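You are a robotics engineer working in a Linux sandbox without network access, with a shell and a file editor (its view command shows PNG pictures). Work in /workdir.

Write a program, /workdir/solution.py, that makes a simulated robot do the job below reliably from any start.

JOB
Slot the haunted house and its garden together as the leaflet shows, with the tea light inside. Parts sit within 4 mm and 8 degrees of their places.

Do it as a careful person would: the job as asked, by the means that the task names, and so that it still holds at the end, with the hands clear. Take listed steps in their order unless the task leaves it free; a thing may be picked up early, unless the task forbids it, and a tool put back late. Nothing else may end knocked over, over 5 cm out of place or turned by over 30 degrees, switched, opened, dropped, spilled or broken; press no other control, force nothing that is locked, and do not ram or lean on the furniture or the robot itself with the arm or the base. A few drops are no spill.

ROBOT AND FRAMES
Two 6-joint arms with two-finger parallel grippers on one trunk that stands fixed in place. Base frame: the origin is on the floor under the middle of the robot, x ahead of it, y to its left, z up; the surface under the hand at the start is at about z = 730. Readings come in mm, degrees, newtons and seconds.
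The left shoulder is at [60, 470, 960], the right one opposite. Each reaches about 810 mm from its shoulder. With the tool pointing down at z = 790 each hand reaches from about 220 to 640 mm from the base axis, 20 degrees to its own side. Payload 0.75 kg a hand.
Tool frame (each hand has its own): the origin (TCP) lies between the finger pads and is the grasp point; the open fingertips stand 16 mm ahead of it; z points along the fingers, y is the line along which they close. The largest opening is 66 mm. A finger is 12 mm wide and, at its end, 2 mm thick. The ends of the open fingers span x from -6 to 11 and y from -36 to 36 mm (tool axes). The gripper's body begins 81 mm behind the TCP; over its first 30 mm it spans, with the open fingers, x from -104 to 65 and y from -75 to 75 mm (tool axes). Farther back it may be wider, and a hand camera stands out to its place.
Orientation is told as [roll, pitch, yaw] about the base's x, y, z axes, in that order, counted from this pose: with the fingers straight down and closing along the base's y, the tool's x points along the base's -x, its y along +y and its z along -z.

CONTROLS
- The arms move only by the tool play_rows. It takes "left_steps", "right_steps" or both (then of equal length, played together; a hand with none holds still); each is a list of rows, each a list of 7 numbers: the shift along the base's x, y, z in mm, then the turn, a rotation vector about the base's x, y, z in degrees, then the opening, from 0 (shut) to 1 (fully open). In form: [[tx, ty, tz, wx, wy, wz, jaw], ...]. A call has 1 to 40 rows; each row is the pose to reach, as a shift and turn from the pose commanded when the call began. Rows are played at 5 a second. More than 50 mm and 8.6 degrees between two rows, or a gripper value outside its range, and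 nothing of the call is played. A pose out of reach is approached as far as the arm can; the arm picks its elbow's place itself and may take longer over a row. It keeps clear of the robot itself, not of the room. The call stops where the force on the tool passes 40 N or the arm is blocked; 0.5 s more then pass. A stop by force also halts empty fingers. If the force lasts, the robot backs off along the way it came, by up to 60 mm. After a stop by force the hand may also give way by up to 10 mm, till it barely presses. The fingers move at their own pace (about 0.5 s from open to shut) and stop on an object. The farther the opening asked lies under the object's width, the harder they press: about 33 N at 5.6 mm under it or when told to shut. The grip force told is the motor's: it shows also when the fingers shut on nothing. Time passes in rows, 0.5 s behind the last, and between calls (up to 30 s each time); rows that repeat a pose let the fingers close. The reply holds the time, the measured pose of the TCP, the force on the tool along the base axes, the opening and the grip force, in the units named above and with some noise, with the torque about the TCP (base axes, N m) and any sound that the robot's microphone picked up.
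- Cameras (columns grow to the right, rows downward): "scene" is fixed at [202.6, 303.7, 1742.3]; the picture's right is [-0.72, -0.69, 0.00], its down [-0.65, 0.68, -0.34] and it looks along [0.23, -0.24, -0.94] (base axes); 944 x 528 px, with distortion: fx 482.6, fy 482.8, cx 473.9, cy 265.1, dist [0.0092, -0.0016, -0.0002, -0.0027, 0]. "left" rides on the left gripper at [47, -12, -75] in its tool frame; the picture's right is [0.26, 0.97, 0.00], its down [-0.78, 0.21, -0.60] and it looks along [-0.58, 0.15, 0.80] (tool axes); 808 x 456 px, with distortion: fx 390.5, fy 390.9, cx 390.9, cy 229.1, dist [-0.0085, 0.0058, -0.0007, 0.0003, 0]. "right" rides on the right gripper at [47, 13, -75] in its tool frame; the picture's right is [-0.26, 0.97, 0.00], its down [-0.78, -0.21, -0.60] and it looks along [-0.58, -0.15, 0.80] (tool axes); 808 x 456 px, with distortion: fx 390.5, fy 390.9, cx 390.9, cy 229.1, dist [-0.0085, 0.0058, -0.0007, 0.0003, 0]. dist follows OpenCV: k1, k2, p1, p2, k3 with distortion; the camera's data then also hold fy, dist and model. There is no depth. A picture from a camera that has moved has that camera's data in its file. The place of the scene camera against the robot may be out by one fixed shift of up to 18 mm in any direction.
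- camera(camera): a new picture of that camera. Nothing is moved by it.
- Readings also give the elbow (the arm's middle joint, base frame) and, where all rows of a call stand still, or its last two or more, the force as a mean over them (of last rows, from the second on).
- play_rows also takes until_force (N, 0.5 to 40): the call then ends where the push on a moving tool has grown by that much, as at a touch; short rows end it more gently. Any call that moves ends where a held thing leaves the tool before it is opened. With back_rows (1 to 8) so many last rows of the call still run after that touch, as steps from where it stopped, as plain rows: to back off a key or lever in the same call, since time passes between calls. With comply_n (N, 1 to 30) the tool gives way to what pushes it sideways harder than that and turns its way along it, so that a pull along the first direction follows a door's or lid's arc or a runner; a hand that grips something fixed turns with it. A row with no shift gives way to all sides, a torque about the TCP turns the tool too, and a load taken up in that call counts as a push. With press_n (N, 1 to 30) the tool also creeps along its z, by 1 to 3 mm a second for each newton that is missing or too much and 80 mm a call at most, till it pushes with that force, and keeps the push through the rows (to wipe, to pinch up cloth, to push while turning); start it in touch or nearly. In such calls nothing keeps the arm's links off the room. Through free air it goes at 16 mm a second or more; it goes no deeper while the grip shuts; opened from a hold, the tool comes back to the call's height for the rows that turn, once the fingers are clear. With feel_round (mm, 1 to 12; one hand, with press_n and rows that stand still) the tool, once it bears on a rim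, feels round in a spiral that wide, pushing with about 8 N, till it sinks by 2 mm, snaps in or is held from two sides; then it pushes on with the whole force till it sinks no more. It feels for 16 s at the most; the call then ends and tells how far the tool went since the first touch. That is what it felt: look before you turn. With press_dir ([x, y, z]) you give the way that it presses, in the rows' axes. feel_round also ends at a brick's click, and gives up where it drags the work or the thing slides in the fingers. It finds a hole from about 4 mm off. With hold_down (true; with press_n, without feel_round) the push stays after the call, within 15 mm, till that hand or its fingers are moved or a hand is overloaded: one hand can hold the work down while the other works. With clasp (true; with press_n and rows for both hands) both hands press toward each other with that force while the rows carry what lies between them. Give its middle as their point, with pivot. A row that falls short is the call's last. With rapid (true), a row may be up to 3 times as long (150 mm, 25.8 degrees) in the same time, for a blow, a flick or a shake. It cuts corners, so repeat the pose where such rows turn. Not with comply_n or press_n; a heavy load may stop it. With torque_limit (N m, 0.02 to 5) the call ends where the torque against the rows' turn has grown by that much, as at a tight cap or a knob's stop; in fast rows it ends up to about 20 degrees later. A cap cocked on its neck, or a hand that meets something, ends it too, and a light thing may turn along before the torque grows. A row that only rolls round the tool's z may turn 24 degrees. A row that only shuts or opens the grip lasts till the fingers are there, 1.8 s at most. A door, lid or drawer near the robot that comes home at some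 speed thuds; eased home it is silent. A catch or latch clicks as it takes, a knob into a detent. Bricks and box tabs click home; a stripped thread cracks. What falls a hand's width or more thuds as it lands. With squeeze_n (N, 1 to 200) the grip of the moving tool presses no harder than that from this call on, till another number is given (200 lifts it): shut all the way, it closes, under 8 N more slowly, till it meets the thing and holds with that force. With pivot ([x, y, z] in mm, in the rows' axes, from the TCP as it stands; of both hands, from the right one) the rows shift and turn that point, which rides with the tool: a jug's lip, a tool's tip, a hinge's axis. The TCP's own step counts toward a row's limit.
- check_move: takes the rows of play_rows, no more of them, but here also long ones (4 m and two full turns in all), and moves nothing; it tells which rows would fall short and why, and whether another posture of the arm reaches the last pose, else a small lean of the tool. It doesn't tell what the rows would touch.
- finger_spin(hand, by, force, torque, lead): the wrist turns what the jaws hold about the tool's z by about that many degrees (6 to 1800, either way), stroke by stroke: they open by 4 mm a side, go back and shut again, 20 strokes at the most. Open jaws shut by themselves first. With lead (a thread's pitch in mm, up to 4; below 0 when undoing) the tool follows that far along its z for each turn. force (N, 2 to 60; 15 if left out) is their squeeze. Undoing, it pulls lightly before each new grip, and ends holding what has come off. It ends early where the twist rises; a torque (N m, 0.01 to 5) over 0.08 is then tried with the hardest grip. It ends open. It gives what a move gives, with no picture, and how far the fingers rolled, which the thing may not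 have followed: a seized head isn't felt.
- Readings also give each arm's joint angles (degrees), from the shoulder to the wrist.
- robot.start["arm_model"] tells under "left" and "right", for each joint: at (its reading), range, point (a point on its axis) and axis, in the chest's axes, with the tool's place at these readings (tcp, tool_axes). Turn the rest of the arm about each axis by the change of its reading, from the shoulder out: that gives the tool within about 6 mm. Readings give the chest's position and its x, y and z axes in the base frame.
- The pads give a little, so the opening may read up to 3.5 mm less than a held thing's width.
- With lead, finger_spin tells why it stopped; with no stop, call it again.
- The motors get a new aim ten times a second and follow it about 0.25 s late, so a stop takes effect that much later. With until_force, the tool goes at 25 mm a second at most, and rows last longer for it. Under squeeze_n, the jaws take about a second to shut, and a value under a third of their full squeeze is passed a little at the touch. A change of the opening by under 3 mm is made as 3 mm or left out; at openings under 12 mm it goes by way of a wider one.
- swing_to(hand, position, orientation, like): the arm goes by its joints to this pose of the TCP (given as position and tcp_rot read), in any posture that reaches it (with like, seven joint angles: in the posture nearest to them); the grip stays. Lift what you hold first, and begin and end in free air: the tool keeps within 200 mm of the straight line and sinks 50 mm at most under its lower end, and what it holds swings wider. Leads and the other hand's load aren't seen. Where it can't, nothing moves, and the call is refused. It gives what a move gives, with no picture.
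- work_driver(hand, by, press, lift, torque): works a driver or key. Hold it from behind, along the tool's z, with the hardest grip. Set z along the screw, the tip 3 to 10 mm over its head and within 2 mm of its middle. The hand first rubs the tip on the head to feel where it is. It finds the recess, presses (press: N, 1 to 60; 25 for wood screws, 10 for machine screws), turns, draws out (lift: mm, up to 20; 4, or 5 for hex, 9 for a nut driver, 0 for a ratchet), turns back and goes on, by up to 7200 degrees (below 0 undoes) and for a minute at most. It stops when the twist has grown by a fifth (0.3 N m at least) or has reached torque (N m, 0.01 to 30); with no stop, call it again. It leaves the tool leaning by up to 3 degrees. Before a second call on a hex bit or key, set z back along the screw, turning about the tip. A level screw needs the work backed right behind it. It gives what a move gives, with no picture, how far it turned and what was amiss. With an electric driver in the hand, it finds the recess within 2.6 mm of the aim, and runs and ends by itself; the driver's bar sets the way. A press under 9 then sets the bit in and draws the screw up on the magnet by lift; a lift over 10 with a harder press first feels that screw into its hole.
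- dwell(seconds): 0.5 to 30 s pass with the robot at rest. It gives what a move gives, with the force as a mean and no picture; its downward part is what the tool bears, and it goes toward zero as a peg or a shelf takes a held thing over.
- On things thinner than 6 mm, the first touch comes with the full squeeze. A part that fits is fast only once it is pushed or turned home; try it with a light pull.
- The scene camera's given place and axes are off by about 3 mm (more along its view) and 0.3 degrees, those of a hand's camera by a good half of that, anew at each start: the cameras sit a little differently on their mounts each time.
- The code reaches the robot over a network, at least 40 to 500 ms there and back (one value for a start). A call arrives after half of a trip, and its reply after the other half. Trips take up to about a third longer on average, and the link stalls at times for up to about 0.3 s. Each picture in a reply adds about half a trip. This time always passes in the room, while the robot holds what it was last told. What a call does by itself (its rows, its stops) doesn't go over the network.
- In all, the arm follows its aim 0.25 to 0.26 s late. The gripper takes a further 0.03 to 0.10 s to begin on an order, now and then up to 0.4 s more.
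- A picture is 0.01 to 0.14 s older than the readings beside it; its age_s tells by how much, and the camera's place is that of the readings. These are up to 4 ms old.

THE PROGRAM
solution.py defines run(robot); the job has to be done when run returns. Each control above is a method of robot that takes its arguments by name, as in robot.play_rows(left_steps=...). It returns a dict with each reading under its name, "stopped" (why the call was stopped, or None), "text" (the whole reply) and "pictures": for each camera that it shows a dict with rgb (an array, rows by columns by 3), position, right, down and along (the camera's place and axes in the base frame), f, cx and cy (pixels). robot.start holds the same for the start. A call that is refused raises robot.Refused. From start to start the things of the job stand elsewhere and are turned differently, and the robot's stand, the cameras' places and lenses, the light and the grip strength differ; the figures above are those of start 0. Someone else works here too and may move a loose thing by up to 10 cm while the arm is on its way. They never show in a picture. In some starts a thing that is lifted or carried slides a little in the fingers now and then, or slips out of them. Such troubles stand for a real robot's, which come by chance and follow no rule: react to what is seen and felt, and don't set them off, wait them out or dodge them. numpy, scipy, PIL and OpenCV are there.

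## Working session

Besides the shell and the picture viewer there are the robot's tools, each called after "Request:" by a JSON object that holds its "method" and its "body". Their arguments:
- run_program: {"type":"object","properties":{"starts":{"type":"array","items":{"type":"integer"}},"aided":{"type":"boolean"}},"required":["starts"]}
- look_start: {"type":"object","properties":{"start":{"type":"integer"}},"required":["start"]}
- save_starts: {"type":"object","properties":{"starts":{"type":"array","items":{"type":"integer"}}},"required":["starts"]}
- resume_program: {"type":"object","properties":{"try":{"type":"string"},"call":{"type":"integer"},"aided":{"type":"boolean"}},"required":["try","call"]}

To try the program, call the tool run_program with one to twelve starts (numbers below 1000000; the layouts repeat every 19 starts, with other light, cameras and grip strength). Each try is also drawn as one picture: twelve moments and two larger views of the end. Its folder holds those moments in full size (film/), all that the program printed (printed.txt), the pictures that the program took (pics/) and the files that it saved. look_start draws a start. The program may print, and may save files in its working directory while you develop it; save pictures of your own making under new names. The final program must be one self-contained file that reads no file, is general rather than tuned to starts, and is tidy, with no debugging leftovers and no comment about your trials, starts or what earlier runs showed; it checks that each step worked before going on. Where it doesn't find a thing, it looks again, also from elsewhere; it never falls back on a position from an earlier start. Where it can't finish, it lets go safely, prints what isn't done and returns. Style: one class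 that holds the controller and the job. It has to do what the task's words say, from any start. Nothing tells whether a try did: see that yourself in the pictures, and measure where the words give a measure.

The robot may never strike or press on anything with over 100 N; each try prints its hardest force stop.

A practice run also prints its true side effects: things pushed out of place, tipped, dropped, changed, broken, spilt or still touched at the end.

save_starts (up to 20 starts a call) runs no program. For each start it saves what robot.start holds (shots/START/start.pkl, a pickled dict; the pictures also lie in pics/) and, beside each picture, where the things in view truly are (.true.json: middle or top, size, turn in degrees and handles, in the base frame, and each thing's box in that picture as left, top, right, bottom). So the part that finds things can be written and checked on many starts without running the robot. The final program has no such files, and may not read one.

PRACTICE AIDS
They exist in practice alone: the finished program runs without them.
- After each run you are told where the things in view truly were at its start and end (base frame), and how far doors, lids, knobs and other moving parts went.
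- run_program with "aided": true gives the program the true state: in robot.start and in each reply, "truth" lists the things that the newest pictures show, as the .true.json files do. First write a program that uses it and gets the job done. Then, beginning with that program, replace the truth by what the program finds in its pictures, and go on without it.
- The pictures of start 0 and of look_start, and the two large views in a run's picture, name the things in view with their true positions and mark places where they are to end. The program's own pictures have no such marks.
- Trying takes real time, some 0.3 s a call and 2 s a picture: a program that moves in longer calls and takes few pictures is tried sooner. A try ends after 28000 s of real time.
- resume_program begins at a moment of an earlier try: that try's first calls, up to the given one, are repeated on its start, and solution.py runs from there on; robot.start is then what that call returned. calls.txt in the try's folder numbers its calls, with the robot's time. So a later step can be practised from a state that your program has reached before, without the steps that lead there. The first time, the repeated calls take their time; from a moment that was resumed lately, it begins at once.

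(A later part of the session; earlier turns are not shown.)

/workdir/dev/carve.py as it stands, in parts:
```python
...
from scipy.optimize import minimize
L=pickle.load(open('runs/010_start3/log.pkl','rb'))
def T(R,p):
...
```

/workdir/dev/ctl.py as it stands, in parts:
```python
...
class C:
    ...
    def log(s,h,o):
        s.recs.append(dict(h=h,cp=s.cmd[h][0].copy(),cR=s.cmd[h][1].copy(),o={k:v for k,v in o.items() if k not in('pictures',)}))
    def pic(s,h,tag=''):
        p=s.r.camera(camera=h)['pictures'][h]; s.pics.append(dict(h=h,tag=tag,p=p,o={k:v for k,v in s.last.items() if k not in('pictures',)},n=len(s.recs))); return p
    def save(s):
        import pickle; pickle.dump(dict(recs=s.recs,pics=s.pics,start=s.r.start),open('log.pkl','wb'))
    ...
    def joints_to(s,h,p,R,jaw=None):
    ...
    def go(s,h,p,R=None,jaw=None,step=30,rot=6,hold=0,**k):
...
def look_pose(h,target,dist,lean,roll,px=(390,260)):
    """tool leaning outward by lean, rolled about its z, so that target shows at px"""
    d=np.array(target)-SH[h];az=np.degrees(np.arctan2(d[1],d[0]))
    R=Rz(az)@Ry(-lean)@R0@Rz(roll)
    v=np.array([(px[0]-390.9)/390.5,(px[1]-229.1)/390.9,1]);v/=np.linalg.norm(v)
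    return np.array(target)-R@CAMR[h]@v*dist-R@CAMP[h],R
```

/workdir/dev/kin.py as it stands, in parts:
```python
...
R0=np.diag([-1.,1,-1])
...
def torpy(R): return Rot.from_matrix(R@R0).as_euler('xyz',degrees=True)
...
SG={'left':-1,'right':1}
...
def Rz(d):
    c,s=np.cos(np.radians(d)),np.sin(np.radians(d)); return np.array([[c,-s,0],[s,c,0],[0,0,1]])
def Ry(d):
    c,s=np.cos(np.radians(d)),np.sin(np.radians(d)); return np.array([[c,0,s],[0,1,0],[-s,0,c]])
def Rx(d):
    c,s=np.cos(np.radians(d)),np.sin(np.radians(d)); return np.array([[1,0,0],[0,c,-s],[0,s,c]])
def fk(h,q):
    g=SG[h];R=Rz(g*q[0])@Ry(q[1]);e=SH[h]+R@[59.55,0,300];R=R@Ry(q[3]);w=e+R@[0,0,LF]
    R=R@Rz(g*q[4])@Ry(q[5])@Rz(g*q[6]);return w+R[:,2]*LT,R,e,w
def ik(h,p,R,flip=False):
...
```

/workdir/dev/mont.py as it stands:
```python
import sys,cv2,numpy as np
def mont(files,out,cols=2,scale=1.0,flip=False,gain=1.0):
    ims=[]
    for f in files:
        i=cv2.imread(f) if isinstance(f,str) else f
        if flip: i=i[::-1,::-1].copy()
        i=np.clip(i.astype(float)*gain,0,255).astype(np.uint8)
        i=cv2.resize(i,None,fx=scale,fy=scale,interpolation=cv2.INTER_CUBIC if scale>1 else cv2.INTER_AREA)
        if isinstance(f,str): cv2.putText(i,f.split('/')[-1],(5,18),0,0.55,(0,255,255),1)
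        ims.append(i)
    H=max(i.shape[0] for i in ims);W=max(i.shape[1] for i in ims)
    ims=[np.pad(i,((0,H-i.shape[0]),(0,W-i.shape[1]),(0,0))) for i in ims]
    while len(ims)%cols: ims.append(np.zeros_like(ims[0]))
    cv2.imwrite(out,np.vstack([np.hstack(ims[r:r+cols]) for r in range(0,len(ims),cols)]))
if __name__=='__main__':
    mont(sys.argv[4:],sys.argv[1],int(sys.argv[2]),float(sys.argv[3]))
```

View /workdir/pics/g.png

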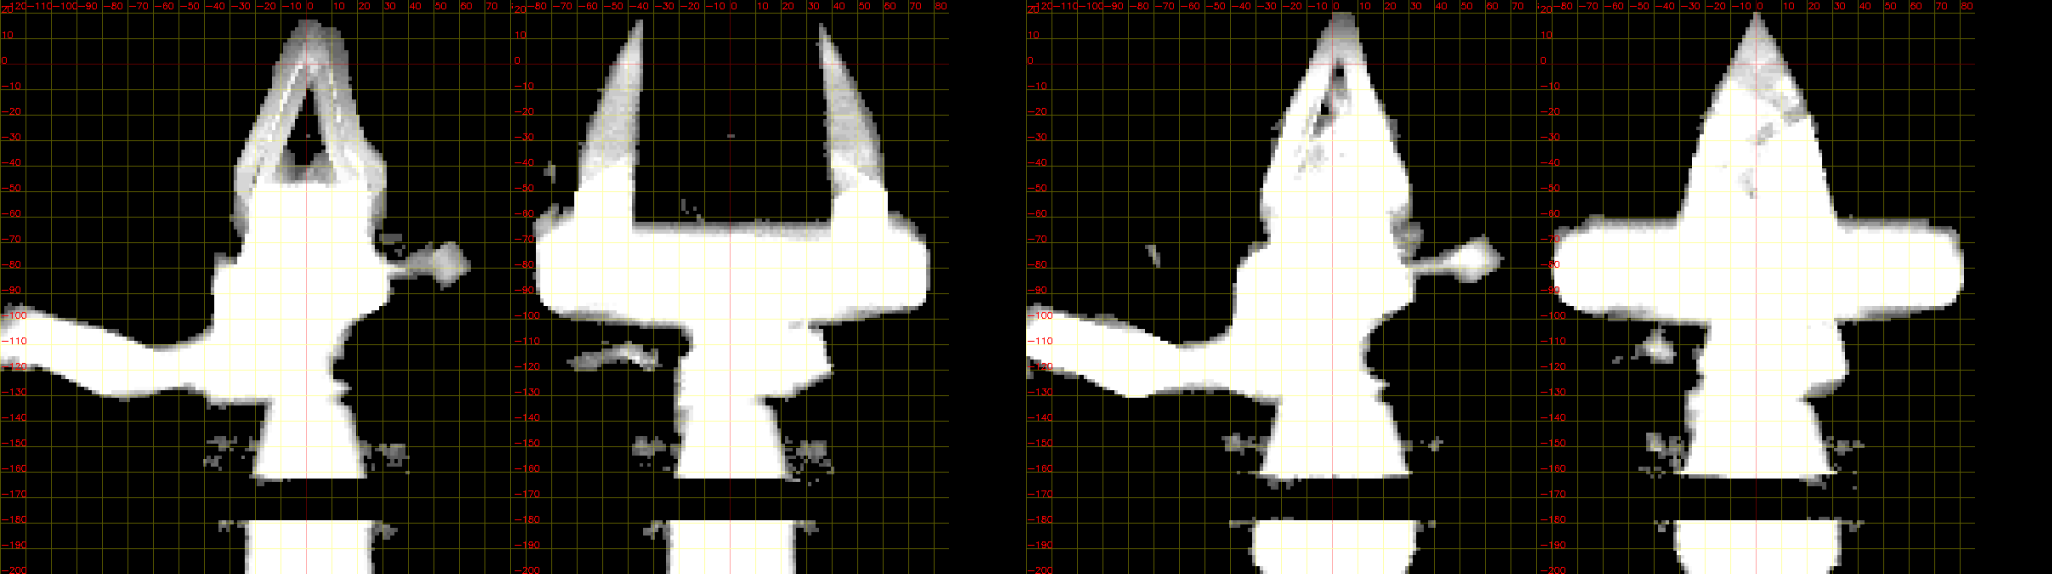

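```bash
cd /workdir
python3 - <<'E'
import json
t=json.load(open('/workdir/shots/3/pics/000_scene.true.json'))
print(json.dumps(t)[:900])
E
cat > solution.py <<'E'
import sys; sys.path.insert(0,'/workdir/dev')
from ctl import *
CARDS=[('left','fence',490,280,784,0),('left','side',550,280,803,0),('left','door',615,280,866,15),('left','window',615,407,866,0),
('right','grave',490,-170,794,0),('right','pumpkin',490,-315,792,0),('right','ghost',550,-190,809,0),('right','bat',550,-290,784,0),('right','black',615,-190,853,25),('right','brown',616,-305,844,10)]
def run(robot):
  c=C(robot);c.verbose=True
  try:
    for h in c.cmd: c.cmd[h][1]=R0
    for h,name,x,y,top,lean in CARDS:
        o='right' if h=='left' else 'left';g=SG[h]
        c.joints_to(o,np.array([330,g*250,1050.]),R0,jaw=1)
        R=Rx(g*lean)@Rz(g*90)@R0
        p=np.array([x,y,top-2.])
        up=p+[-25,0,0];up[2]=max(900,top+30)
        c.joints_to(h,up+[-60,0,40],R,jaw=.45)
        c.go(h,up,R);c.go(h,p+[0,0,28],R,step=10,hold=1)
        c.go(h,p,R,step=6,hold=2);c.pic(h,name+'_open')
        c.go(h,p,R,jaw=0,hold=4);c.pic(h,name+'_shut')
        c.go(h,p+[0,0,40],R,step=4,hold=1);c.pic(h,name+'_up')
        c.go(h,p+[-15,0,75],R,step=12)
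        c.joints_to(h,np.array([x-120,y,1020.]),R)
        az=g*50;Rh=Rz(az)@Ry(-90)@R0;t=np.array([480,45,925.])
        L=(top-742)/2
        ph=t-Rh[:,2]*L*0.9
        c.joints_to(h,ph,Rh@Rz(90))
        po,Ro=look_pose(o,t,135 if L<36 else 175,30,g*160,px=(390,190))
        c.joints_to(o,po+[0,0,30],Ro);c.go(o,po,Ro,hold=2);c.pic(o,name+'_a')
        c.go(o,po+[0,0,70],Ro)
        c.joints_to(h,ph,Rh@Rz(-90))
        c.go(o,po,Ro,hold=2);c.pic(o,name+'_b')
        c.go(o,po+[0,0,70],Ro)
        c.joints_to(o,np.array([330,g*250,1050.]),R0,jaw=1)
        c.joints_to(h,np.array([x-120,y,1020.]),R)
        c.joints_to(h,p+[-15,0,75],R)
        c.go(h,p+[0,0,40],R,step=10,hold=1)
        c.go(h,p,R,step=3,hold=2);c.pic(h,name+'_back')
        c.go(h,p,R,jaw=.45,hold=3)
        c.go(h,p+[0,0,40],R,step=8);c.go(h,up+[-60,0,40],R)
  finally: c.save()
E
python3 - <<'E'
import sys; sys.path.insert(0,'/workdir/dev'); sys.path.insert(0,'/workdir')
from solution import *
for h,name,x,y,top,lean in CARDS:
    o='right' if h=='left' else 'left';g=SG[h]
    R=Rx(g*lean)@Rz(g*90)@R0;p=np.array([x,y,top-2.]);up=p+[-25,0,0];up[2]=max(900,top+30)
    az=g*50;Rh=Rz(az)@Ry(-90)@R0;t=np.array([480,45,925.]);L=(top-742)/2;ph=t-Rh[:,2]*L*0.9
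    po,Ro=look_pose(o,t,135 if L<36 else 175,30,g*160,px=(390,190))
    f=lambda h,p,R:None if ik(h,p,R) is None else ik(h,p,R).round().astype(int).tolist()
    print(name,f(h,p,R),f(h,p+[0,0,40],R),f(h,p+[-15,0,75],R),f(h,np.array([x-120,y,1020.]),R),f(h,ph,Rh@Rz(90)),f(o,po,Ro),f(o,po+[0,0,70],Ro))
E
```

```text
{"time_s": 0.0, "things": [{"name": "garden base", "centre": [485.0, 45.0, 745.0], "size": [300.0, 200.0, 12.0], "yaw": -90.0, "tilt": 0, "foot_top_z": [739.0, 751.0], "box": [384, 238, 559, 339]}, {"name": "door wall", "centre": [615.0, 280.0, 804.0], "size": [108.0, 3.0, 124.0], "yaw": -90.0, "tilt": 0, "foot_top_z": [742.0, 866.0], "box": [311, 280, 362, 335]}, {"name": "window wall", "centre": [615.0, 407.0, 804.0], "size": [108.0, 3.0, 124.0], "yaw": -90.0, "tilt": 0, "foot_top_z": [742.0, 866.0], "box": [249, 316, 307, 373]}, {"name": "side wall", "centre": [550.0, 280.0, 772.0], "size": [94.0, 3.0, 63.0], "yaw": -90.0, "tilt": 0, "foot_top_z": [741.0, 804.0], "box": [333, 309, 379, 354]}, {"name": "side wall", "centre": [550.0, 407.0, 772.0], "size": [94.0, 3.0, 63.0], "yaw": -90.0, "tilt": 0, "foot_top_z": [741.0, 804.0], "box": [271, 345, 323, 393]}, {"name": "black tree", "cent
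fence [24, 38, 0, 89, 0, 53, -66] [24, 33, 0, 88, 0, 59, -66] [25, 28, 0, 91, 0, 62, -65] [32, 1, 0, 96, 0, 83, -58] [43, 34, 0, 113, 171, 57, 95] [50, 47, 0, 39, 1, 64, -161] None
side [21, 45, 0, 70, 0, 65, -69] [21, 42, 0, 69, 0, 70, -69] [22, 36, 0, 71, 0, 72, -68] [27, 11, 0, 83, 0, 86, -63] [42, 33, 0, 115, 171, 58, 95] [50, 47, 0, 39, 1, 64, -161] None
door [14, 53, 0, 45, 15, 79, -78] [14, 52, 0, 39, 15, 86, -77] [14, 46, 0, 43, 15, 88, -76] [18, 20, 0, 72, 14, 84, -73] [42, 30, 0, 122, 171, 62, 94] [48, 49, 0, 28, 1, 73, -162] None
window [6, 48, 0, 52, 0, 80, -84] [6, 47, 0, 47, 0, 86, -84] [7, 42, 0, 50, 0, 89, -83] [8, 16, 0, 76, 0, 88, -82] [42, 30, 0, 122, 171, 62, 94] [48, 49, 0, 28, 1, 73, -162] None
grave [35, 46, 0, 71, 0, 63, -55] [35, 42, 0, 69, 0, 68, -55] [36, 37, 0, 72, 0, 71, -54] [44, 14, 0, 79, 0, 87, -46] [51, 41, 0, 97, -178, 48, -91] [44, 29, 0, 71, 1, 50, -162] [44, 28, 0, 59, 1, 63, -162]
pumpkin [20, 35, 0, 93, 0, 52, -70] [20, 30, 0, 92, 0, 58, -70] [20, 25, 0, 94, 0, 62, -70] [27, -2, 0, 100, 0, 82, -63] [51, 41, 0, 97, -178, 48, -91] [44, 29, 0, 71, 1, 50, -162] [44, 28, 0, 59, 1, 63, -162]
ghost [30, 53, 0, 53, 0, 74, -60] [30, 51, 0, 50, 0, 79, -60] [31, 45, 0, 54, 0, 81, -59] [37, 21, 0, 68, 0, 90, -53] [51, 40, 0, 99, -178, 49, -91] [44, 29, 0, 71, 1, 50, -162] [44, 28, 0, 59, 1, 63, -162]
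bat [20, 46, 0, 72, 0, 62, -70] [20, 43, 0, 71, 0, 67, -70] [21, 37, 0, 74, 0, 69, -69] [26, 10, 0, 84, 0, 85, -64] [51, 41, 0, 96, -178, 47, -91] [44, 29, 0, 71, 1, 50, -162] [44, 28, 0, 59, 1, 63, -162]
black [19, 60, 0, 35, 24, 77, -74] [19, 59, 0, 28, 24, 84, -71] [20, 53, 0, 35, 24, 84, -71] [24, 24, 0, 67, 23, 79, -68] [51, 38, 0, 104, -178, 52, -91] [43, 27, 0, 66, 2, 56, -163] [43, 28, 0, 51, 1, 71, -163]
brown [13, 53, 0, 47, 10, 78, -79] [13, 51, 0, 43, 10, 84, -78] [14, 46, 0, 47, 10, 85, -77] [17, 19, 0, 72, 10, 86, -74] [51, 38, 0, 103, -178, 51, -91] [43, 27, 0, 66, 2, 56, -163] [43, 28, 0, 51, 1, 71, -163]
```

```bash
cd /workdir && cat >> dev/ctl.py <<'E'

def swing(s,h,p,R,like=None):
    k={} if like is None else dict(like=[float(v) for v in like])
    o=s.r.swing_to(hand=h,position=[float(v) for v in p],orientation=[float(v) for v in torpy(R)],**k);s.cmd[h]=[np.array(p,float),R];s.last=o;s.log(h,o)
    print('swing',h,o[h+'_joint angles'],o['stopped']);return o
C.swing=swing
E
python3 - <<'E'
s=open('/workdir/solution.py').read()
s=s.replace("az=g*50;Rh=Rz(az)@Ry(-90)@R0;t=np.array([480,45,925.])","az=g*49;Rh=Rz(az)@Ry(-90)@R0;t=np.array([455,-g*20,915.])")
s=s.replace("c.joints_to(h,ph,Rh@Rz(90))","c.swing(h,ph,Rh@Rz(90),ik(h,ph,Rh@Rz(90),True))")
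s=s.replace("c.joints_to(h,ph,Rh@Rz(-90))","c.go(h,ph,Rh,rot=8);c.go(h,ph,Rh@Rz(-90),rot=8,hold=2)")
s=s.replace("""        c.joints_to(h,np.array([x-120,y,1020.]),R)
        c.joints_to(h,p+[-15,0,75],R)""","""        c.swing(h,np.array([x-120,y,1020.]),R,ik(h,np.array([x-120,y,1020.]),R))
        c.joints_to(h,p+[-15,0,75],R)""")
s=s.replace("po+[0,0,70]","po+[-20,g*20,60]")
open('/workdir/solution.py','w').write(s)
import sys; sys.path.insert(0,'/workdir/dev'); sys.path.insert(0,'/workdir')
from solution import *
for h,name,x,y,top,lean in CARDS:
    o='right' if h=='left' else 'left';g=SG[h]
    az=g*49;Rh=Rz(az)@Ry(-90)@R0;t=np.array([455,-g*20,915.]);L=(top-742)/2;ph=t-Rh[:,2]*L*0.9
    po,Ro=look_pose(o,t,135 if L<36 else 175,30,g*160,px=(390,190))
    f=lambda h,p,R,fl=False:None if ik(h,p,R) is None else ik(h,p,R,fl).round().astype(int).tolist()
    print(name,f(h,ph,Rh@Rz(90),True),f(o,po,Ro),f(o,po+[-20,g*20,60],Ro),po)
E
```

```text
fence [49, 35, 0, 113, -1, -58, -90] [50, 36, 0, 60, 1, 54, -162] [50, 29, 0, 62, 1, 59, -161] [460.61   8.54 958.89]
side [49, 35, 0, 115, -1, -59, -90] [50, 36, 0, 60, 1, 54, -162] [50, 29, 0, 62, 1, 59, -161] [460.61   8.54 958.89]
door [49, 32, 0, 122, -1, -63, -90] [49, 35, 0, 55, 1, 60, -163] [49, 29, 0, 55, 1, 67, -163] [468.22  -0.83 997.03]
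window [49, 32, 0, 122, -1, -63, -90] [49, 35, 0, 55, 1, 60, -163] [49, 29, 0, 55, 1, 67, -163] [468.22  -0.83 997.03]
grave [49, 35, 0, 114, -1, -59, 90] [50, 36, 0, 60, 1, 54, -162] [50, 29, 0, 62, 1, 59, -161] [460.95  -8.28 958.9 ]
pumpkin [49, 35, 0, 114, -1, -59, 90] [50, 36, 0, 60, 1, 54, -162] [50, 29, 0, 62, 1, 59, -161] [460.95  -8.28 958.9 ]
ghost [49, 34, 0, 116, -1, -60, 90] [50, 36, 0, 60, 1, 54, -162] [50, 29, 0, 62, 1, 59, -161] [460.95  -8.28 958.9 ]
bat [49, 35, 0, 113, -1, -58, 90] [50, 36, 0, 60, 1, 54, -162] [50, 29, 0, 62, 1, 59, -161] [460.95  -8.28 958.9 ]
black [49, 32, 0, 120, -1, -63, 90] [49, 35, 0, 55, 1, 60, -163] [49, 29, 0, 55, 1, 67, -163] [468.5    0.93 997.08]
brown [49, 33, 0, 119, -1, -62, 90] [49, 35, 0, 55, 1, 60, -163] [49, 29, 0, 55, 1, 67, -163] [468.5    0.93 997.08]
```

Request:
{"method": "run_program", "body": {"starts": [3]}}

```text
start 3: the program crashed; ended at 22 s after 13 calls; force stops 0; side effects: house fence1 is still touched; picture: runs/011_start3/film.png
truly, at the start (base frame, mm): garden base middle [485.0, 45.0, 745.0], turned -90.0 degrees; door wall middle [615.0, 280.0, 804.0], turned -90.0 degrees; window wall middle [615.0, 407.0, 804.0], turned -90.0 degrees; side wall middle [550.0, 280.0, 772.0], turned -90.0 degrees; side wall middle [550.0, 407.0, 772.0], turned -90.0 degrees; black tree middle [615.0, -190.0, 797.0], turned -90.0 degrees; brown tree middle [616.0, -305.0, 792.0], turned -90.0 degrees; card ghost middle [550.0, -190.0, 775.0], turned -90.0 degrees; card pumpkin middle [490.0, -315.0, 767.0], turned -90.0 degrees; gravestone middle [490.0, -170.0, 768.0], turned -90.0 degrees; gravestone middle [490.0, -240.0, 768.0], turned -90.0 degrees; fence middle [490.0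, 280.0, 763.0], turned -90.0 degrees; fence middle [490.0, 407.0, 763.0], turned -90.0 degrees; card bat middle [550.0, -290.0, 763.0], turned -90.0 degrees; tea light middle [316.0, 29.0, 756.0], turned -157.0 degrees; roof middle [354.0, 316.0, 781.0], turned 103.0 degrees
truly, at the end (base frame, mm): garden base middle [485.0, 45.0, 745.0], turned -90.0 degrees; door wall middle [607.0, 279.0, 804.0], turned -92.0 degrees; window wall middle [611.0, 405.0, 804.0], turned -92.0 degrees; side wall middle [542.0, 281.0, 772.0], turned -92.0 degrees; side wall middle [546.0, 408.0, 772.0], turned -92.0 degrees; black tree middle [615.0, -190.0, 797.0], turned -90.0 degrees; brown tree middle [616.0, -305.0, 792.0], turned -90.0 degrees; card ghost middle [550.0, -190.0, 775.0], turned -90.0 degrees; card pumpkin middle [490.0, -315.0, 767.0], turned -90.0 degrees; gravestone middle [490.0, -170.0, 768.0], turned -90.0 degrees; gravestone middle [490.0, -240.0, 768.0], turned -90.0 degrees; fence middle [372.0, 279.0, 994.0], turned -92.0 degrees; fence middle [487.0, 410.0, 763.0], turned -92.0 degrees; card bat middle [550.0, -290.0, 763.0], turned -90.0 degrees; tea light middle [316.0, 29.0, 756.0], turned -157.0 degrees; roof middle [354.0, 316.0, 781.0], turned 103.0 degrees
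jt right [39.2 -2.1  0.  94.4  0.  87.7 39.2] [39.3, -0.8, 0.0, 93.2, 0.0, 88.6, 39.0] None []
jt left [ 28.8  10.4   0.  100.   -0.   69.6 -61.2] [29.1, 11.6, 0.0, 99.0, 0.2, 71.2, -61.0] None []
go left [465. 280. 900.] [  0.   0. -90.] -> [460.5, 281.1, 900.4] [-1.3, 0.4, -89.8] F [-3.8, 1.6, 0.0] w 30.1 0.0 None 7.4 1.8 []
go left [490. 280. 810.] [  0.   0. -90.] -> [483.5, 281.6, 811.1] [-1.2, 0.3, -89.9] F [-2.8, 1.6, 1.6] w 30.1 0.1 None 10.2 3.27 []
go left [490. 280. 782.] [  0.   0. -90.] -> [486.8, 280.0, 786.4] [-0.8, 0.1, -89.9] F [-0.6, 0.3, 1.7] w 30.1 0.0 None 12.1 2.08 []
go left [490. 280. 782.] [  0.   0. -90.] -> [487.0, 280.5, 786.2] [-0.9, 0.1, -89.7] F [-2.4, 0.3, 1.7] w 2.3 28.6 None 14.0 4.54 []
go left [490. 280. 822.] [  0.   0. -90.] -> [483.1, 283.4, 809.9] [-2.8, 0.9, -90.1] F [0.1, -0.3, -2.6] w 2.3 28.0 None 17.1 9.26 []
go left [475. 280. 857.] [  0.   0. -90.] -> [473.3, 281.6, 848.0] [-2.0, 0.6, -89.9] F [5.1, -2.1, -2.2] w 2.3 28.1 None 18.6 2.39 []
jt left [ 31.5   1.3   0.   96.2  -0.   82.6 -58.5] [31.3, 2.8, 0.0, 94.8, 0.3, 84.0, -58.7] None []
Traceback (most recent call last):
  File "solution.py", line 25, in run
    c.swing(h,ph,Rh@Rz(90),ik(h,ph,Rh@Rz(90),True))
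    ~~~~~~~^^^^^^^^^^^^^^^^^^^^^^^^^^^^^^^^^^^^^^^^
  File "/workdir/dev/ctl.py", line 60, in swing
    o=s.r.swing_to(hand=h,position=[float(v) for v in p],orientation=[float(v) for v in torpy(R)],**k);s.cmd[h]=[np.array(p,float),R];s.last=o;s.log(h,o)
Refused: it found no way there; nothing moved
```

```bash
cd /workdir && cat >> dev/ctl.py <<'E'

def qpath(s,h,qs,jaw=None):
    jaw=s.jaw[h] if jaw is None else jaw;s.jaw[h]=jaw;Q=[]
    for q0,q1 in zip(qs,qs[1:]):
        n=int(max(np.abs(q1-q0)[[0,1,3]].max()/2.5,np.abs(q1-q0)[1:].sum()/7.5))+1
        Q+=[q0+(q1-q0)*i/n for i in range(1,n+1)]
    Q+=[Q[-1]]
    for k in range(0,len(Q),40):
        p0,Rc=s.cmd[h];rows=[]
        for q in Q[k:k+40]:
            a,b,_,_=fk(h,q);rows.append([float(v) for v in(*(a-p0),*Rot.from_matrix(b@Rc.T).as_rotvec(degrees=True),jaw)])
        o=s.r.play_rows(**{h+'_steps':rows});s.cmd[h]=[a,b];s.last=o
    s.log(h,o);print('qp',h,Q[-1].round(1),o[h+'_joint angles'],o['stopped'],[k+':'+str(v) for k,v in o.items() if 'reach' in k]);return o
C.qpath=qpath
E
python3 - <<'E'
s=open('/workdir/solution.py').read()
s=s.replace("c.swing(h,ph,Rh@Rz(90),ik(h,ph,Rh@Rz(90),True))","qa=ik(h,*c.cmd[h]);qh=ik(h,ph,Rh@Rz(90),True);qh[4]=0;qm=np.array([qh[0],5,0,95,0,40,qh[6]]);c.qpath(h,[qa,qm,qh])")
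s=s.replace("c.go(h,ph,Rh,rot=8);c.go(h,ph,Rh@Rz(-90),rot=8,hold=2)","qb=qh.copy();qb[6]*=-1;c.qpath(h,[qh,qb])")
s=s.replace("c.swing(h,np.array([x-120,y,1020.]),R,ik(h,np.array([x-120,y,1020.]),R))","c.qpath(h,[qb,qm,qa])")
s=s.replace("c.go(h,p+[0,0,40],R,step=4,hold=1)","c.go(h,p+[4,0,40],R,step=6,hold=1)").replace("c.go(h,p,R,step=6,hold=2)","p=p+[3,0,0];c.go(h,p,R,step=6,hold=2)")
s=s.replace("""        c.go(h,p+[0,0,40],R,step=10,hold=1)
        c.go(h,p,R,step=3,hold=2);c.pic(h,name+'_back')
        c.go(h,p,R,jaw=.45,hold=3)
        c.go(h,p+[0,0,40],R,step=8);c.go(h,up+[-60,0,40],R)
""","").replace("""        c.joints_to(h,p+[-15,0,75],R)
""","""        k=[a[1] for a in CARDS].index(name)
        c.joints_to(h,np.array([[330,150,900],[330,80,900],[480,100,920],[480,-10,920],[330,-20,900],[330,-90,900],[330,-160,900],[330,-230,900],[400,-130,930],[400,-220,930]][k],float),R if abs(lean)<1 else Rz(g*90)@R0)
        c.go(h,c.cmd[h][0],jaw=.45,hold=3);print(c.last['text'][-200:])
""")
s=s.replace("  finally","    c.joints_to('right',np.array([250,-350,1050.]),R0,jaw=1);c.pic('scene','end')\n  finally")
open('/workdir/solution.py','w').write(s)
E
cat solution.py | tail -32
```

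```text
  try:
    for h in c.cmd: c.cmd[h][1]=R0
    for h,name,x,y,top,lean in CARDS:
        o='right' if h=='left' else 'left';g=SG[h]
        c.joints_to(o,np.array([330,g*250,1050.]),R0,jaw=1)
        R=Rx(g*lean)@Rz(g*90)@R0
        p=np.array([x,y,top-2.])
        up=p+[-25,0,0];up[2]=max(900,top+30)
        c.joints_to(h,up+[-60,0,40],R,jaw=.45)
        c.go(h,up,R);c.go(h,p+[0,0,28],R,step=10,hold=1)
        p=p+[3,0,0];c.go(h,p,R,step=6,hold=2);c.pic(h,name+'_open')
        c.go(h,p,R,jaw=0,hold=4);c.pic(h,name+'_shut')
        c.go(h,p+[4,0,40],R,step=6,hold=1);c.pic(h,name+'_up')
        c.go(h,p+[-15,0,75],R,step=12)
        c.joints_to(h,np.array([x-120,y,1020.]),R)
        az=g*49;Rh=Rz(az)@Ry(-90)@R0;t=np.array([455,-g*20,915.])
        L=(top-742)/2
        ph=t-Rh[:,2]*L*0.9
        qa=ik(h,*c.cmd[h]);qh=ik(h,ph,Rh@Rz(90),True);qh[4]=0;qm=np.array([qh[0],5,0,95,0,40,qh[6]]);c.qpath(h,[qa,qm,qh])
        po,Ro=look_pose(o,t,135 if L<36 else 175,30,g*160,px=(390,190))
        c.joints_to(o,po+[0,0,30],Ro);c.go(o,po,Ro,hold=2);c.pic(o,name+'_a')
        c.go(o,po+[-20,g*20,60],Ro)
        qb=qh.copy();qb[6]*=-1;c.qpath(h,[qh,qb])
        c.go(o,po,Ro,hold=2);c.pic(o,name+'_b')
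        c.go(o,po+[-20,g*20,60],Ro)
        c.joints_to(o,np.array([330,g*250,1050.]),R0,jaw=1)
        c.qpath(h,[qb,qm,qa])
        k=[a[1] for a in CARDS].index(name)
        c.joints_to(h,np.array([[330,150,900],[330,80,900],[480,100,920],[480,-10,920],[330,-20,900],[330,-90,900],[330,-160,900],[330,-230,900],[400,-130,930],[400,-220,930]][k],float),R if abs(lean)<1 else Rz(g*90)@R0)
        c.go(h,c.cmd[h][0],jaw=.45,hold=3);print(c.last['text'][-200:])
    c.joints_to('right',np.array([250,-350,1050.]),R0,jaw=1);c.pic('scene','end')
  finally: c.save()
```

Request:
{"method": "run_program", "body": {"starts": [3]}}

```text
start 3: the program crashed; ended at 275 s after 102 calls; force stops 0; side effects: house back is still touched; picture: runs/012_start3/film.png
truly, at the start (base frame, mm): garden base middle [485.0, 45.0, 745.0], turned -90.0 degrees; door wall middle [615.0, 280.0, 804.0], turned -90.0 degrees; window wall middle [615.0, 407.0, 804.0], turned -90.0 degrees; side wall middle [550.0, 280.0, 772.0], turned -90.0 degrees; side wall middle [550.0, 407.0, 772.0], turned -90.0 degrees; black tree middle [615.0, -190.0, 797.0], turned -90.0 degrees; brown tree middle [616.0, -305.0, 792.0], turned -90.0 degrees; card ghost middle [550.0, -190.0, 775.0], turned -90.0 degrees; card pumpkin middle [490.0, -315.0, 767.0], turned -90.0 degrees; gravestone middle [490.0, -170.0, 768.0], turned -90.0 degrees; gravestone middle [490.0, -240.0, 768.0], turned -90.0 degrees; fence middle [490.0, 280.0, 763.0], turned -90.0 degrees; fence middle [490.0, 407.0, 763.0], turned -90.0 degrees; card bat middle [550.0, -290.0, 763.0], turned -90.0 degrees; tea light middle [316.0, 29.0, 756.0], turned -157.0 degrees; roof middle [354.0, 316.0, 781.0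], turned 103.0 degrees
truly, at the end (base frame, mm): garden base middle [485.0, 45.0, 745.0], turned -90.0 degrees; door wall middle [478.0, 136.0, 813.0], turned -92.0 degrees; window wall middle [493.0, 407.0, 957.0], turned -92.0 degrees; side wall middle [379.0, 64.0, 755.0], turned -114.0 degrees; side wall middle [548.0, 408.0, 772.0], turned -92.0 degrees; black tree middle [615.0, -190.0, 797.0], turned -90.0 degrees; brown tree middle [616.0, -305.0, 792.0], turned -90.0 degrees; card ghost middle [550.0, -190.0, 775.0], turned -90.0 degrees; card pumpkin middle [490.0, -315.0, 767.0], turned -90.0 degrees; gravestone middle [490.0, -170.0, 768.0], turned -90.0 degrees; gravestone middle [490.0, -240.0, 768.0], turned -90.0 degrees; fence middle [351.0, 149.0, 740.0], turned -92.0 degrees; fence middle [488.0, 410.0, 763.0], turned -92.0 degrees; card bat middle [550.0, -290.0, 763.0], turned -90.0 degrees; tea light middle [316.0, 29.0, 756.0], turned -157.0 degrees; roof middle [354.0, 316.0, 781.0], turned 103.0 degrees
 w 2.0 28.2 None 219.9 4.02 []
go left [622. 407. 904.] [  0.   0. -90.] -> [619.3, 404.9, 902.6] [-1.4, 0.0, -90.3] F [-9.0, 1.4, -1.0] w 2.0 27.8 None 222.2 5.08 []
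go left [603. 407. 939.] [  0.   0. -90.] -> [602.4, 407.3, 924.6] [-2.5, 0.1, -90.3] F [8.8, -2.0, 0.5] w 2.0 28.1 None 223.6 2.6 []
jt left [  8.2  16.    0.   76.4  -0.   87.7 -81.8] [8.0, 18.1, 0.0, 74.6, 0.1, 89.6, -82.2] None []
qp left [ 48.5  31.9   0.  121.6   0.  -63.4 -89.8] [48.3, 30.7, 0.0, 121.5, -0.8, -61.1, -89.8] None []
jt right [  48.6   35.8    0.    48.2    1.4   66.1 -162.8] [48.3, 36.9, 0.0, 46.3, 1.1, 68.4, -162.9] None []
go right [468.2  -0.8 997. ] [ -11.2   28.  -151.7] -> [470.6, -2.0, 991.0] [-10.2, 26.5, -151.4] F [1.6, 2.9, 0.3] w 66.1 0.0 None 243.7 2.14 []
go right [ 448.2  -20.8 1057. ] [ -11.2   28.  -151.7] -> [451.2, -19.9, 1036.8] [-9.8, 25.4, -151.0] F [1.1, 0.6, -1.3] w 66.1 0.0 None 245.0 1.97 []
qp left [ 48.5  31.9   0.  121.6   0.  -63.4  89.8] [48.6, 31.3, 0.0, 121.7, 0.3, -62.5, 89.5] None []
go right [468.2  -0.8 997. ] [ -11.2   28.  -151.7] -> [467.2, -0.9, 994.8] [-10.3, 26.9, -151.1] F [-0.6, -1.4, 1.0] w 66.1 0.1 None 252.3 2.98 []
go right [ 448.2  -20.8 1057. ] [ -11.2   28.  -151.7] -> [450.9, -19.9, 1040.2] [-10.0, 25.8, -151.0] F [3.1, 2.7, 0.4] w 66.1 0.0 None 253.6 2.14 []
jt right [39.2 -2.1  0.  94.4  0.  87.7 39.2] [39.2, -1.0, 0.0, 93.4, 0.2, 88.3, 38.7] None []
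qp left [  8.2  16.    0.   76.4   0.   87.7 -81.8] [8.4, 16.4, 0.0, 75.6, 0.1, 89.0, -81.9] None []
Traceback (most recent call last):
  File "solution.py", line 35, in run
    c.joints_to(h,np.array([[330,150,900],[330,80,900],[480,100,920],[480,-10,920],[330,-20,900],[330,-90,900],[330,-160,900],[330,-230,900],[400,-130,930],[400,-220,930]][k],float),R if abs(lean)<1 else Rz(g*90)@R0)
    ~~~~~~~~~~~^^^^^^^^^^^^^^^^^^^^^^^^^^^^^^^^^^^^^^^^^^^^^^^^^^^^^^^^^^^^^^^^^^^^^^^^^^^^^^^^^^^^^^^^^^^^^^^^^^^^^^^^^^^^^^^^^^^^^^^^^^^^^^^^^^^^^^^^^^^^^^^^^^^^^^^^^^^^^^^^^^^^^^^^^^^^^^^^^^^^^^^^^^^^^^^^^^^^^^^^^
  File "/workdir/dev/ctl.py", line 18, in joints_to
    q0=ik(h,*s.cmd[h]);q1=ik(h,p,R);assert q1 is not None and abs(q1[6])<175,(p,q1)
                                           ^^^^^^^^^^^^^^^^^^^^^^^^^^^^^^^^^
AssertionError: (array([480., -10., 920.]), None)
```

```bash
cd /workdir && sed -i "s/for h,name,x,y,top,lean in CARDS:/for h,name,x,y,top,lean in CARDS[4:]:/; s/c.verbose=True/c.verbose=False/" solution.py && cat > /tmp/m.py <<'E'
import sys,pickle; sys.path.insert(0,'/workdir/dev')
from mont import *
L=pickle.load(open(sys.argv[1]+'/log.pkl','rb'))
ims=[]
for p in L['pics']:
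    if any(p['tag'].endswith(t) for t in sys.argv[4:]):
        i=p['p']['rgb'][...,::-1].copy();cv2.putText(i,p['tag'],(5,18),0,.6,(0,255,255),1);ims.append(i)
mont(ims,'pics/g.png',int(sys.argv[2]),float(sys.argv[3]),gain=1.2)
E
cp /tmp/m.py dev/showlog.py; python3 dev/showlog.py runs/012_start3 2 1 _a _b
```

```text
(no output)
```

View /workdir/pics/g.png

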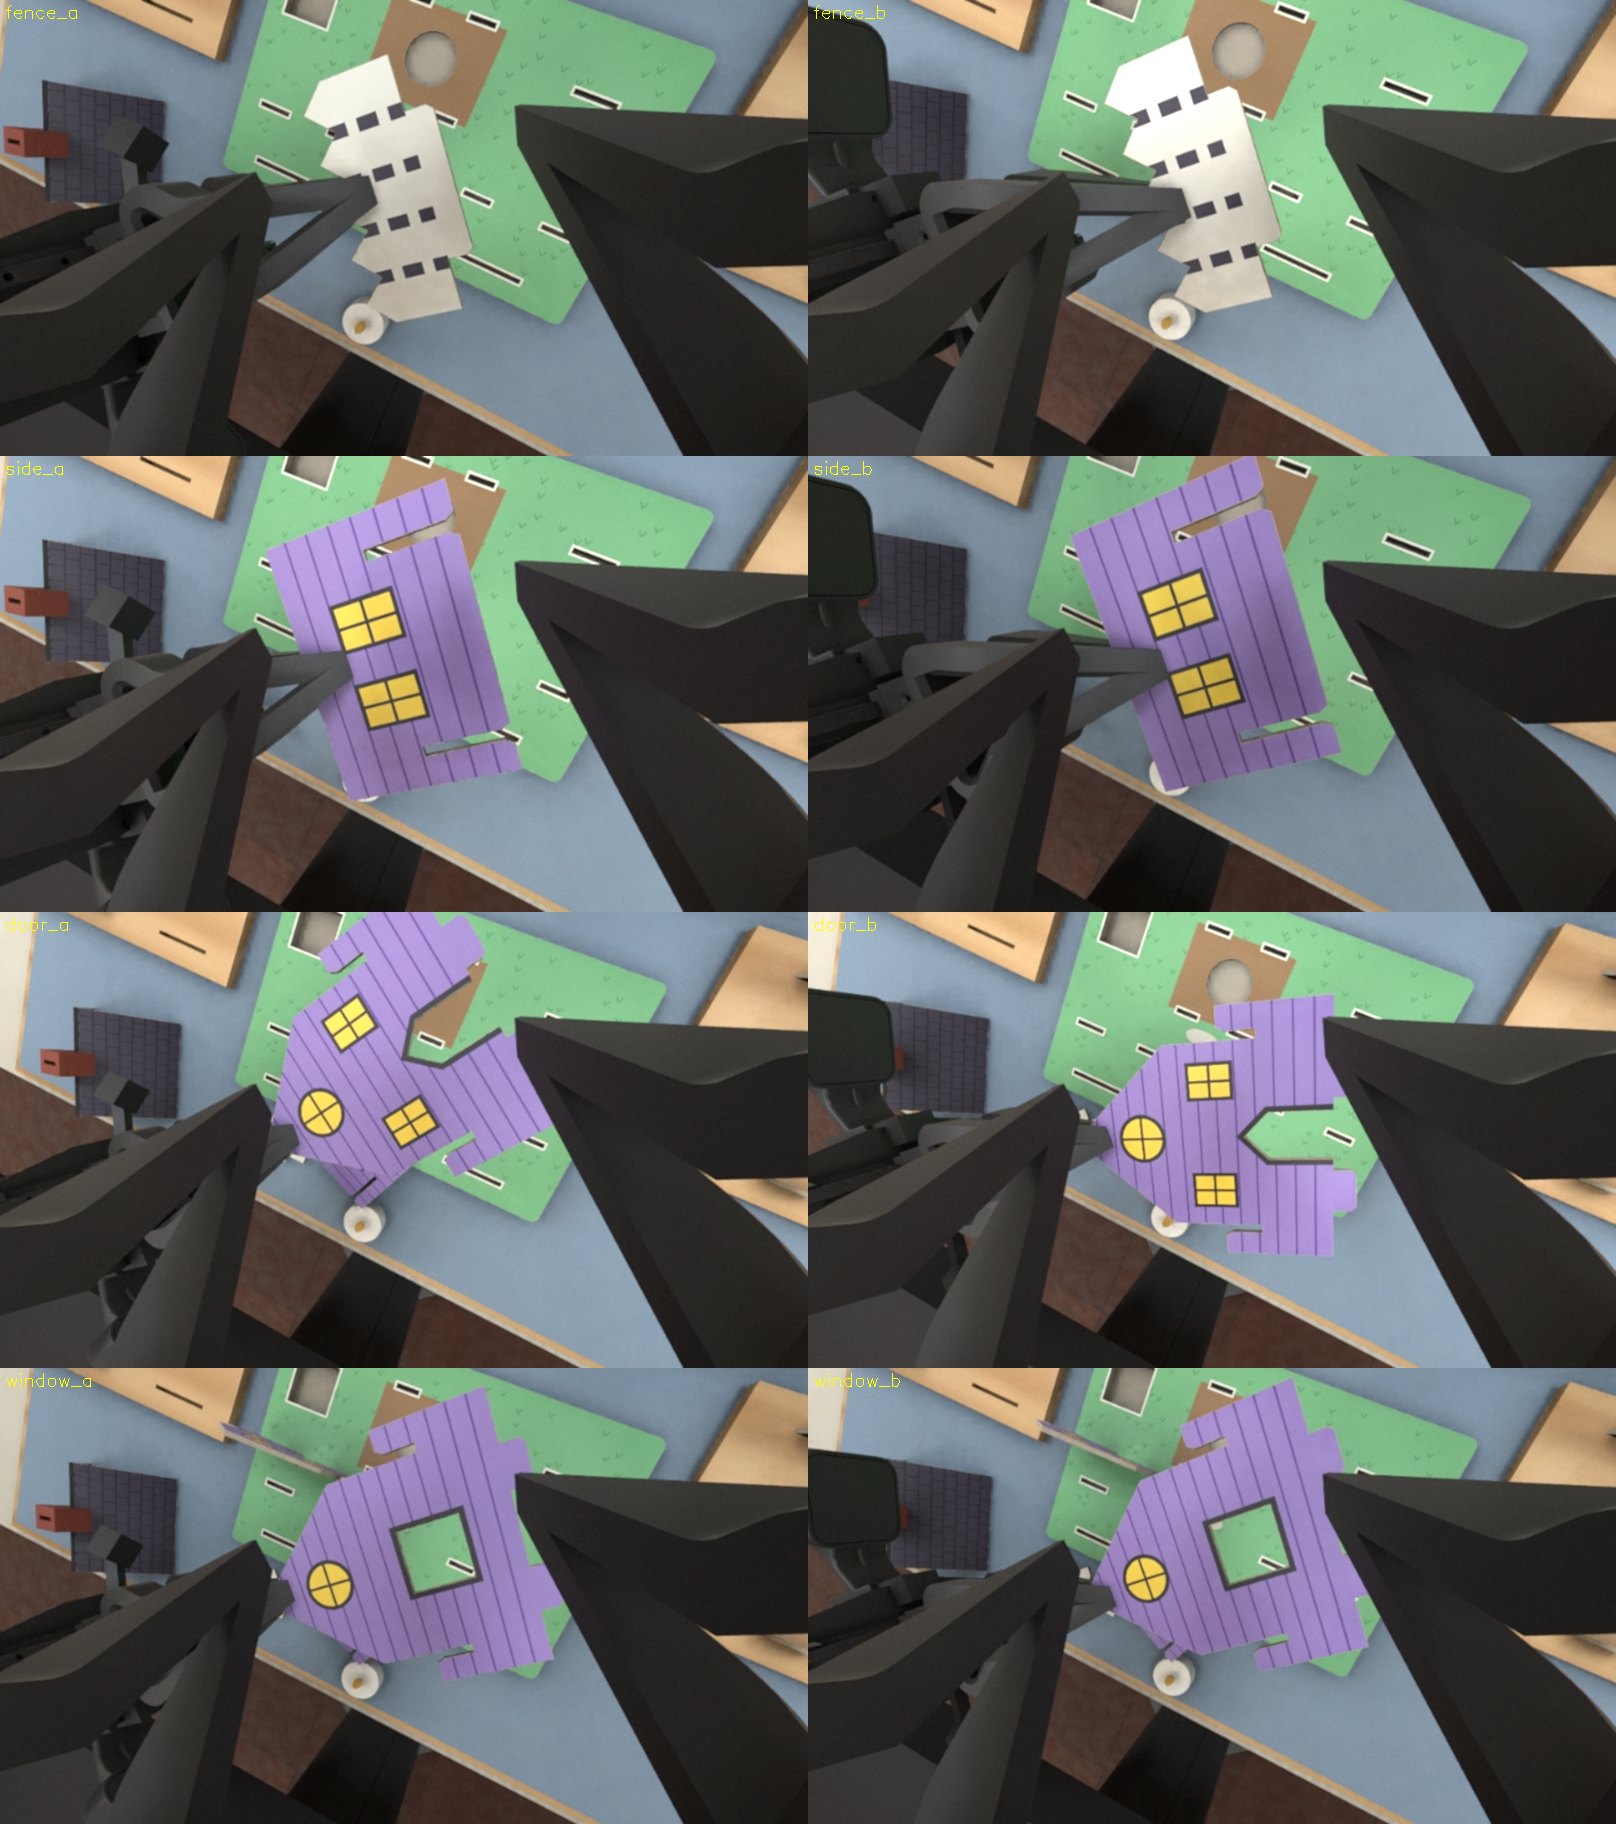

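Request:
{"method": "run_program", "body": {"starts": [3]}}

```text
start 3: the program ran to its end; ended at 471 s after 166 calls; force stops 0; side effects: none; picture: runs/013_start3/film.png
truly, at the start (base frame, mm): garden base middle [485.0, 45.0, 745.0], turned -90.0 degrees; door wall middle [615.0, 280.0, 804.0], turned -90.0 degrees; window wall middle [615.0, 407.0, 804.0], turned -90.0 degrees; side wall middle [550.0, 280.0, 772.0], turned -90.0 degrees; side wall middle [550.0, 407.0, 772.0], turned -90.0 degrees; black tree middle [615.0, -190.0, 797.0], turned -90.0 degrees; brown tree middle [616.0, -305.0, 792.0], turned -90.0 degrees; card ghost middle [550.0, -190.0, 775.0], turned -90.0 degrees; card pumpkin middle [490.0, -315.0, 767.0], turned -90.0 degrees; gravestone middle [490.0, -170.0, 768.0], turned -90.0 degrees; gravestone middle [490.0, -240.0, 768.0], turned -90.0 degrees; fence middle [490.0, 280.0, 763.0], turned -90.0 degrees; fence middle [490.0, 407.0, 763.0], turned -90.0 degrees; card bat middle [550.0, -290.0, 763.0], turned -90.0 degrees; tea light middle [316.0, 29.0, 756.0], turned -157.0 degrees; roof middle [354.0, 316.0, 781.0], turned 103.0 degrees
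truly, at the end (base frame, mm): garden base middle [485.0, 45.0, 745.0], turned -90.0 degrees; door wall middle [615.0, 280.0, 804.0], turned -90.0 degrees; window wall middle [615.0, 407.0, 804.0], turned -90.0 degrees; side wall middle [550.0, 280.0, 772.0], turned -90.0 degrees; side wall middle [550.0, 407.0, 772.0], turned -90.0 degrees; black tree middle [495.0, -261.0, 800.0], turned -96.0 degrees; brown tree middle [481.0, -375.0, 795.0], turned -96.0 degrees; card ghost middle [426.0, -255.0, 798.0], turned -96.0 degrees; card pumpkin middle [327.0, -97.0, 764.0], turned -87.0 degrees; gravestone middle [330.0, -61.0, 755.0], turned 93.0 degrees; gravestone middle [361.0, -298.0, 808.0], turned -96.0 degrees; fence middle [490.0, 280.0, 763.0], turned -90.0 degrees; fence middle [490.0, 407.0, 763.0], turned -90.0 degrees; card bat middle [412.0, -353.0, 786.0], turned -96.0 degrees; tea light middle [316.0, 29.0, 756.0], turned -157.0 degrees; roof middle [354.0, 316.0, 781.0], turned 103.0 degrees
allow a turn about the tool's z of: [220.0, -120.0]
chest position: [-0.2, -0.0, 960.0]
chest axes: [[1.0, 0.0, 0.0], [0.0, 1.0, 0.0], [0.0, 0.0, 1.0]]
jt left [39.2 -2.1  0.  94.4 -0.  87.7 39.2] [39.3, -1.3, 0.0, 93.7, 0.2, 88.4, 38.8] None []
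jt right [ 22.6  33.3   0.   67.6  24.4  70.6 -73.9] [22.6, 33.6, 0.0, 67.2, 23.9, 71.9, -73.4] None []
jt right [ 24.2  24.1   0.   67.4  23.2  78.6 -68.5] [23.9, 26.3, 0.0, 66.0, 23.3, 80.2, -68.6] None []
qp right [ 48.5  32.4   0.  120.2   0.  -62.6  90.2] [48.5, 31.5, 0.0, 120.4, 0.0, -61.4, 90.0] None []
jt left [  48.5   35.8    0.    48.1    1.4   66.1 -162.8] [48.5, 37.1, 0.0, 45.9, 1.2, 68.9, -162.8] None []
qp right [ 48.5  32.4   0.  120.2   0.  -62.6 -90.2] [48.4, 31.7, 0.0, 120.5, 0.0, -61.1, -90.4] None []
jt left [39.2 -2.1  0.  94.4 -0.  87.7 39.2] [39.1, -0.6, 0.0, 92.9, 0.2, 88.7, 38.5] None []
qp right [ 24.2  24.1   0.   67.4  23.2  78.6 -68.5] [24.3, 25.0, 0.0, 66.1, 22.9, 80.3, -68.0] None []
jt right [ 45.   27.    0.   76.6   0.   76.4 -45. ] [44.9, 27.1, 0.0, 75.7, 0.4, 78.0, -45.5] None []
ight_elbow: [194.0, -336.0, 1200.1]
right joints allow a turn about the tool's z of: [220.0, -130.0]
chest position: [-0.2, -0.0, 960.0]
chest axes: [[1.0, 0.0, 0.0], [0.0, 1.0, 0.0], [0.0, 0.0, 1.0]]
jt left [39.2 -2.1  0.  94.4 -0.  87.7 39.2] [39.0, -1.0, 0.0, 93.2, 0.2, 88.9, 38.5] None []
jt right [ 15.5  28.3   0.   73.1   9.9  76.1 -76.7] [15.4, 28.9, 0.0, 72.0, 9.6, 77.9, -76.4] None []
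jt right [ 16.6  19.3   0.   72.1   9.6  85.9 -73.8] [16.5, 21.3, 0.0, 70.8, 9.9, 87.4, -74.0] None []
qp right [ 48.5  32.8   0.  119.3   0.  -62.1  90.2] [48.6, 32.1, 0.0, 119.4, 0.3, -61.2, 89.7] None []
jt left [  48.5   35.8    0.    48.1    1.4   66.1 -162.8] [48.4, 36.7, 0.0, 46.8, 1.2, 68.3, -162.7] None []
qp right [ 48.5  32.8   0.  119.3   0.  -62.1 -90.2] [48.5, 32.3, 0.0, 119.6, -0.3, -60.2, -90.1] None []
jt left [39.2 -2.1  0.  94.4 -0.  87.7 39.2] [39.2, -0.6, 0.0, 93.0, 0.2, 88.7, 38.7] None []
qp right [ 16.6  19.3   0.   72.1   9.6  85.9 -73.8] [16.8, 19.8, 0.0, 71.2, 9.6, 87.4, -73.7] None []
jt right [ 36.3  16.    0.   93.9   0.   70.1 -53.7] [36.2, 17.5, 0.0, 92.9, 0.4, 71.7, -54.2] None []
ight_elbow: [178.0, -383.9, 1229.0]
right joints allow a turn about the tool's z of: [230.0, -120.0]
chest position: [-0.2, -0.0, 960.0]
chest axes: [[1.0, 0.0, 0.0], [0.0, 1.0, 0.0], [0.0, 0.0, 1.0]]
jt right [ 32.3 -25.5   0.  116.7   0.   88.7  32.3] [32.3, -24.6, 0.0, 115.4, 0.2, 89.8, 31.9] None []
```

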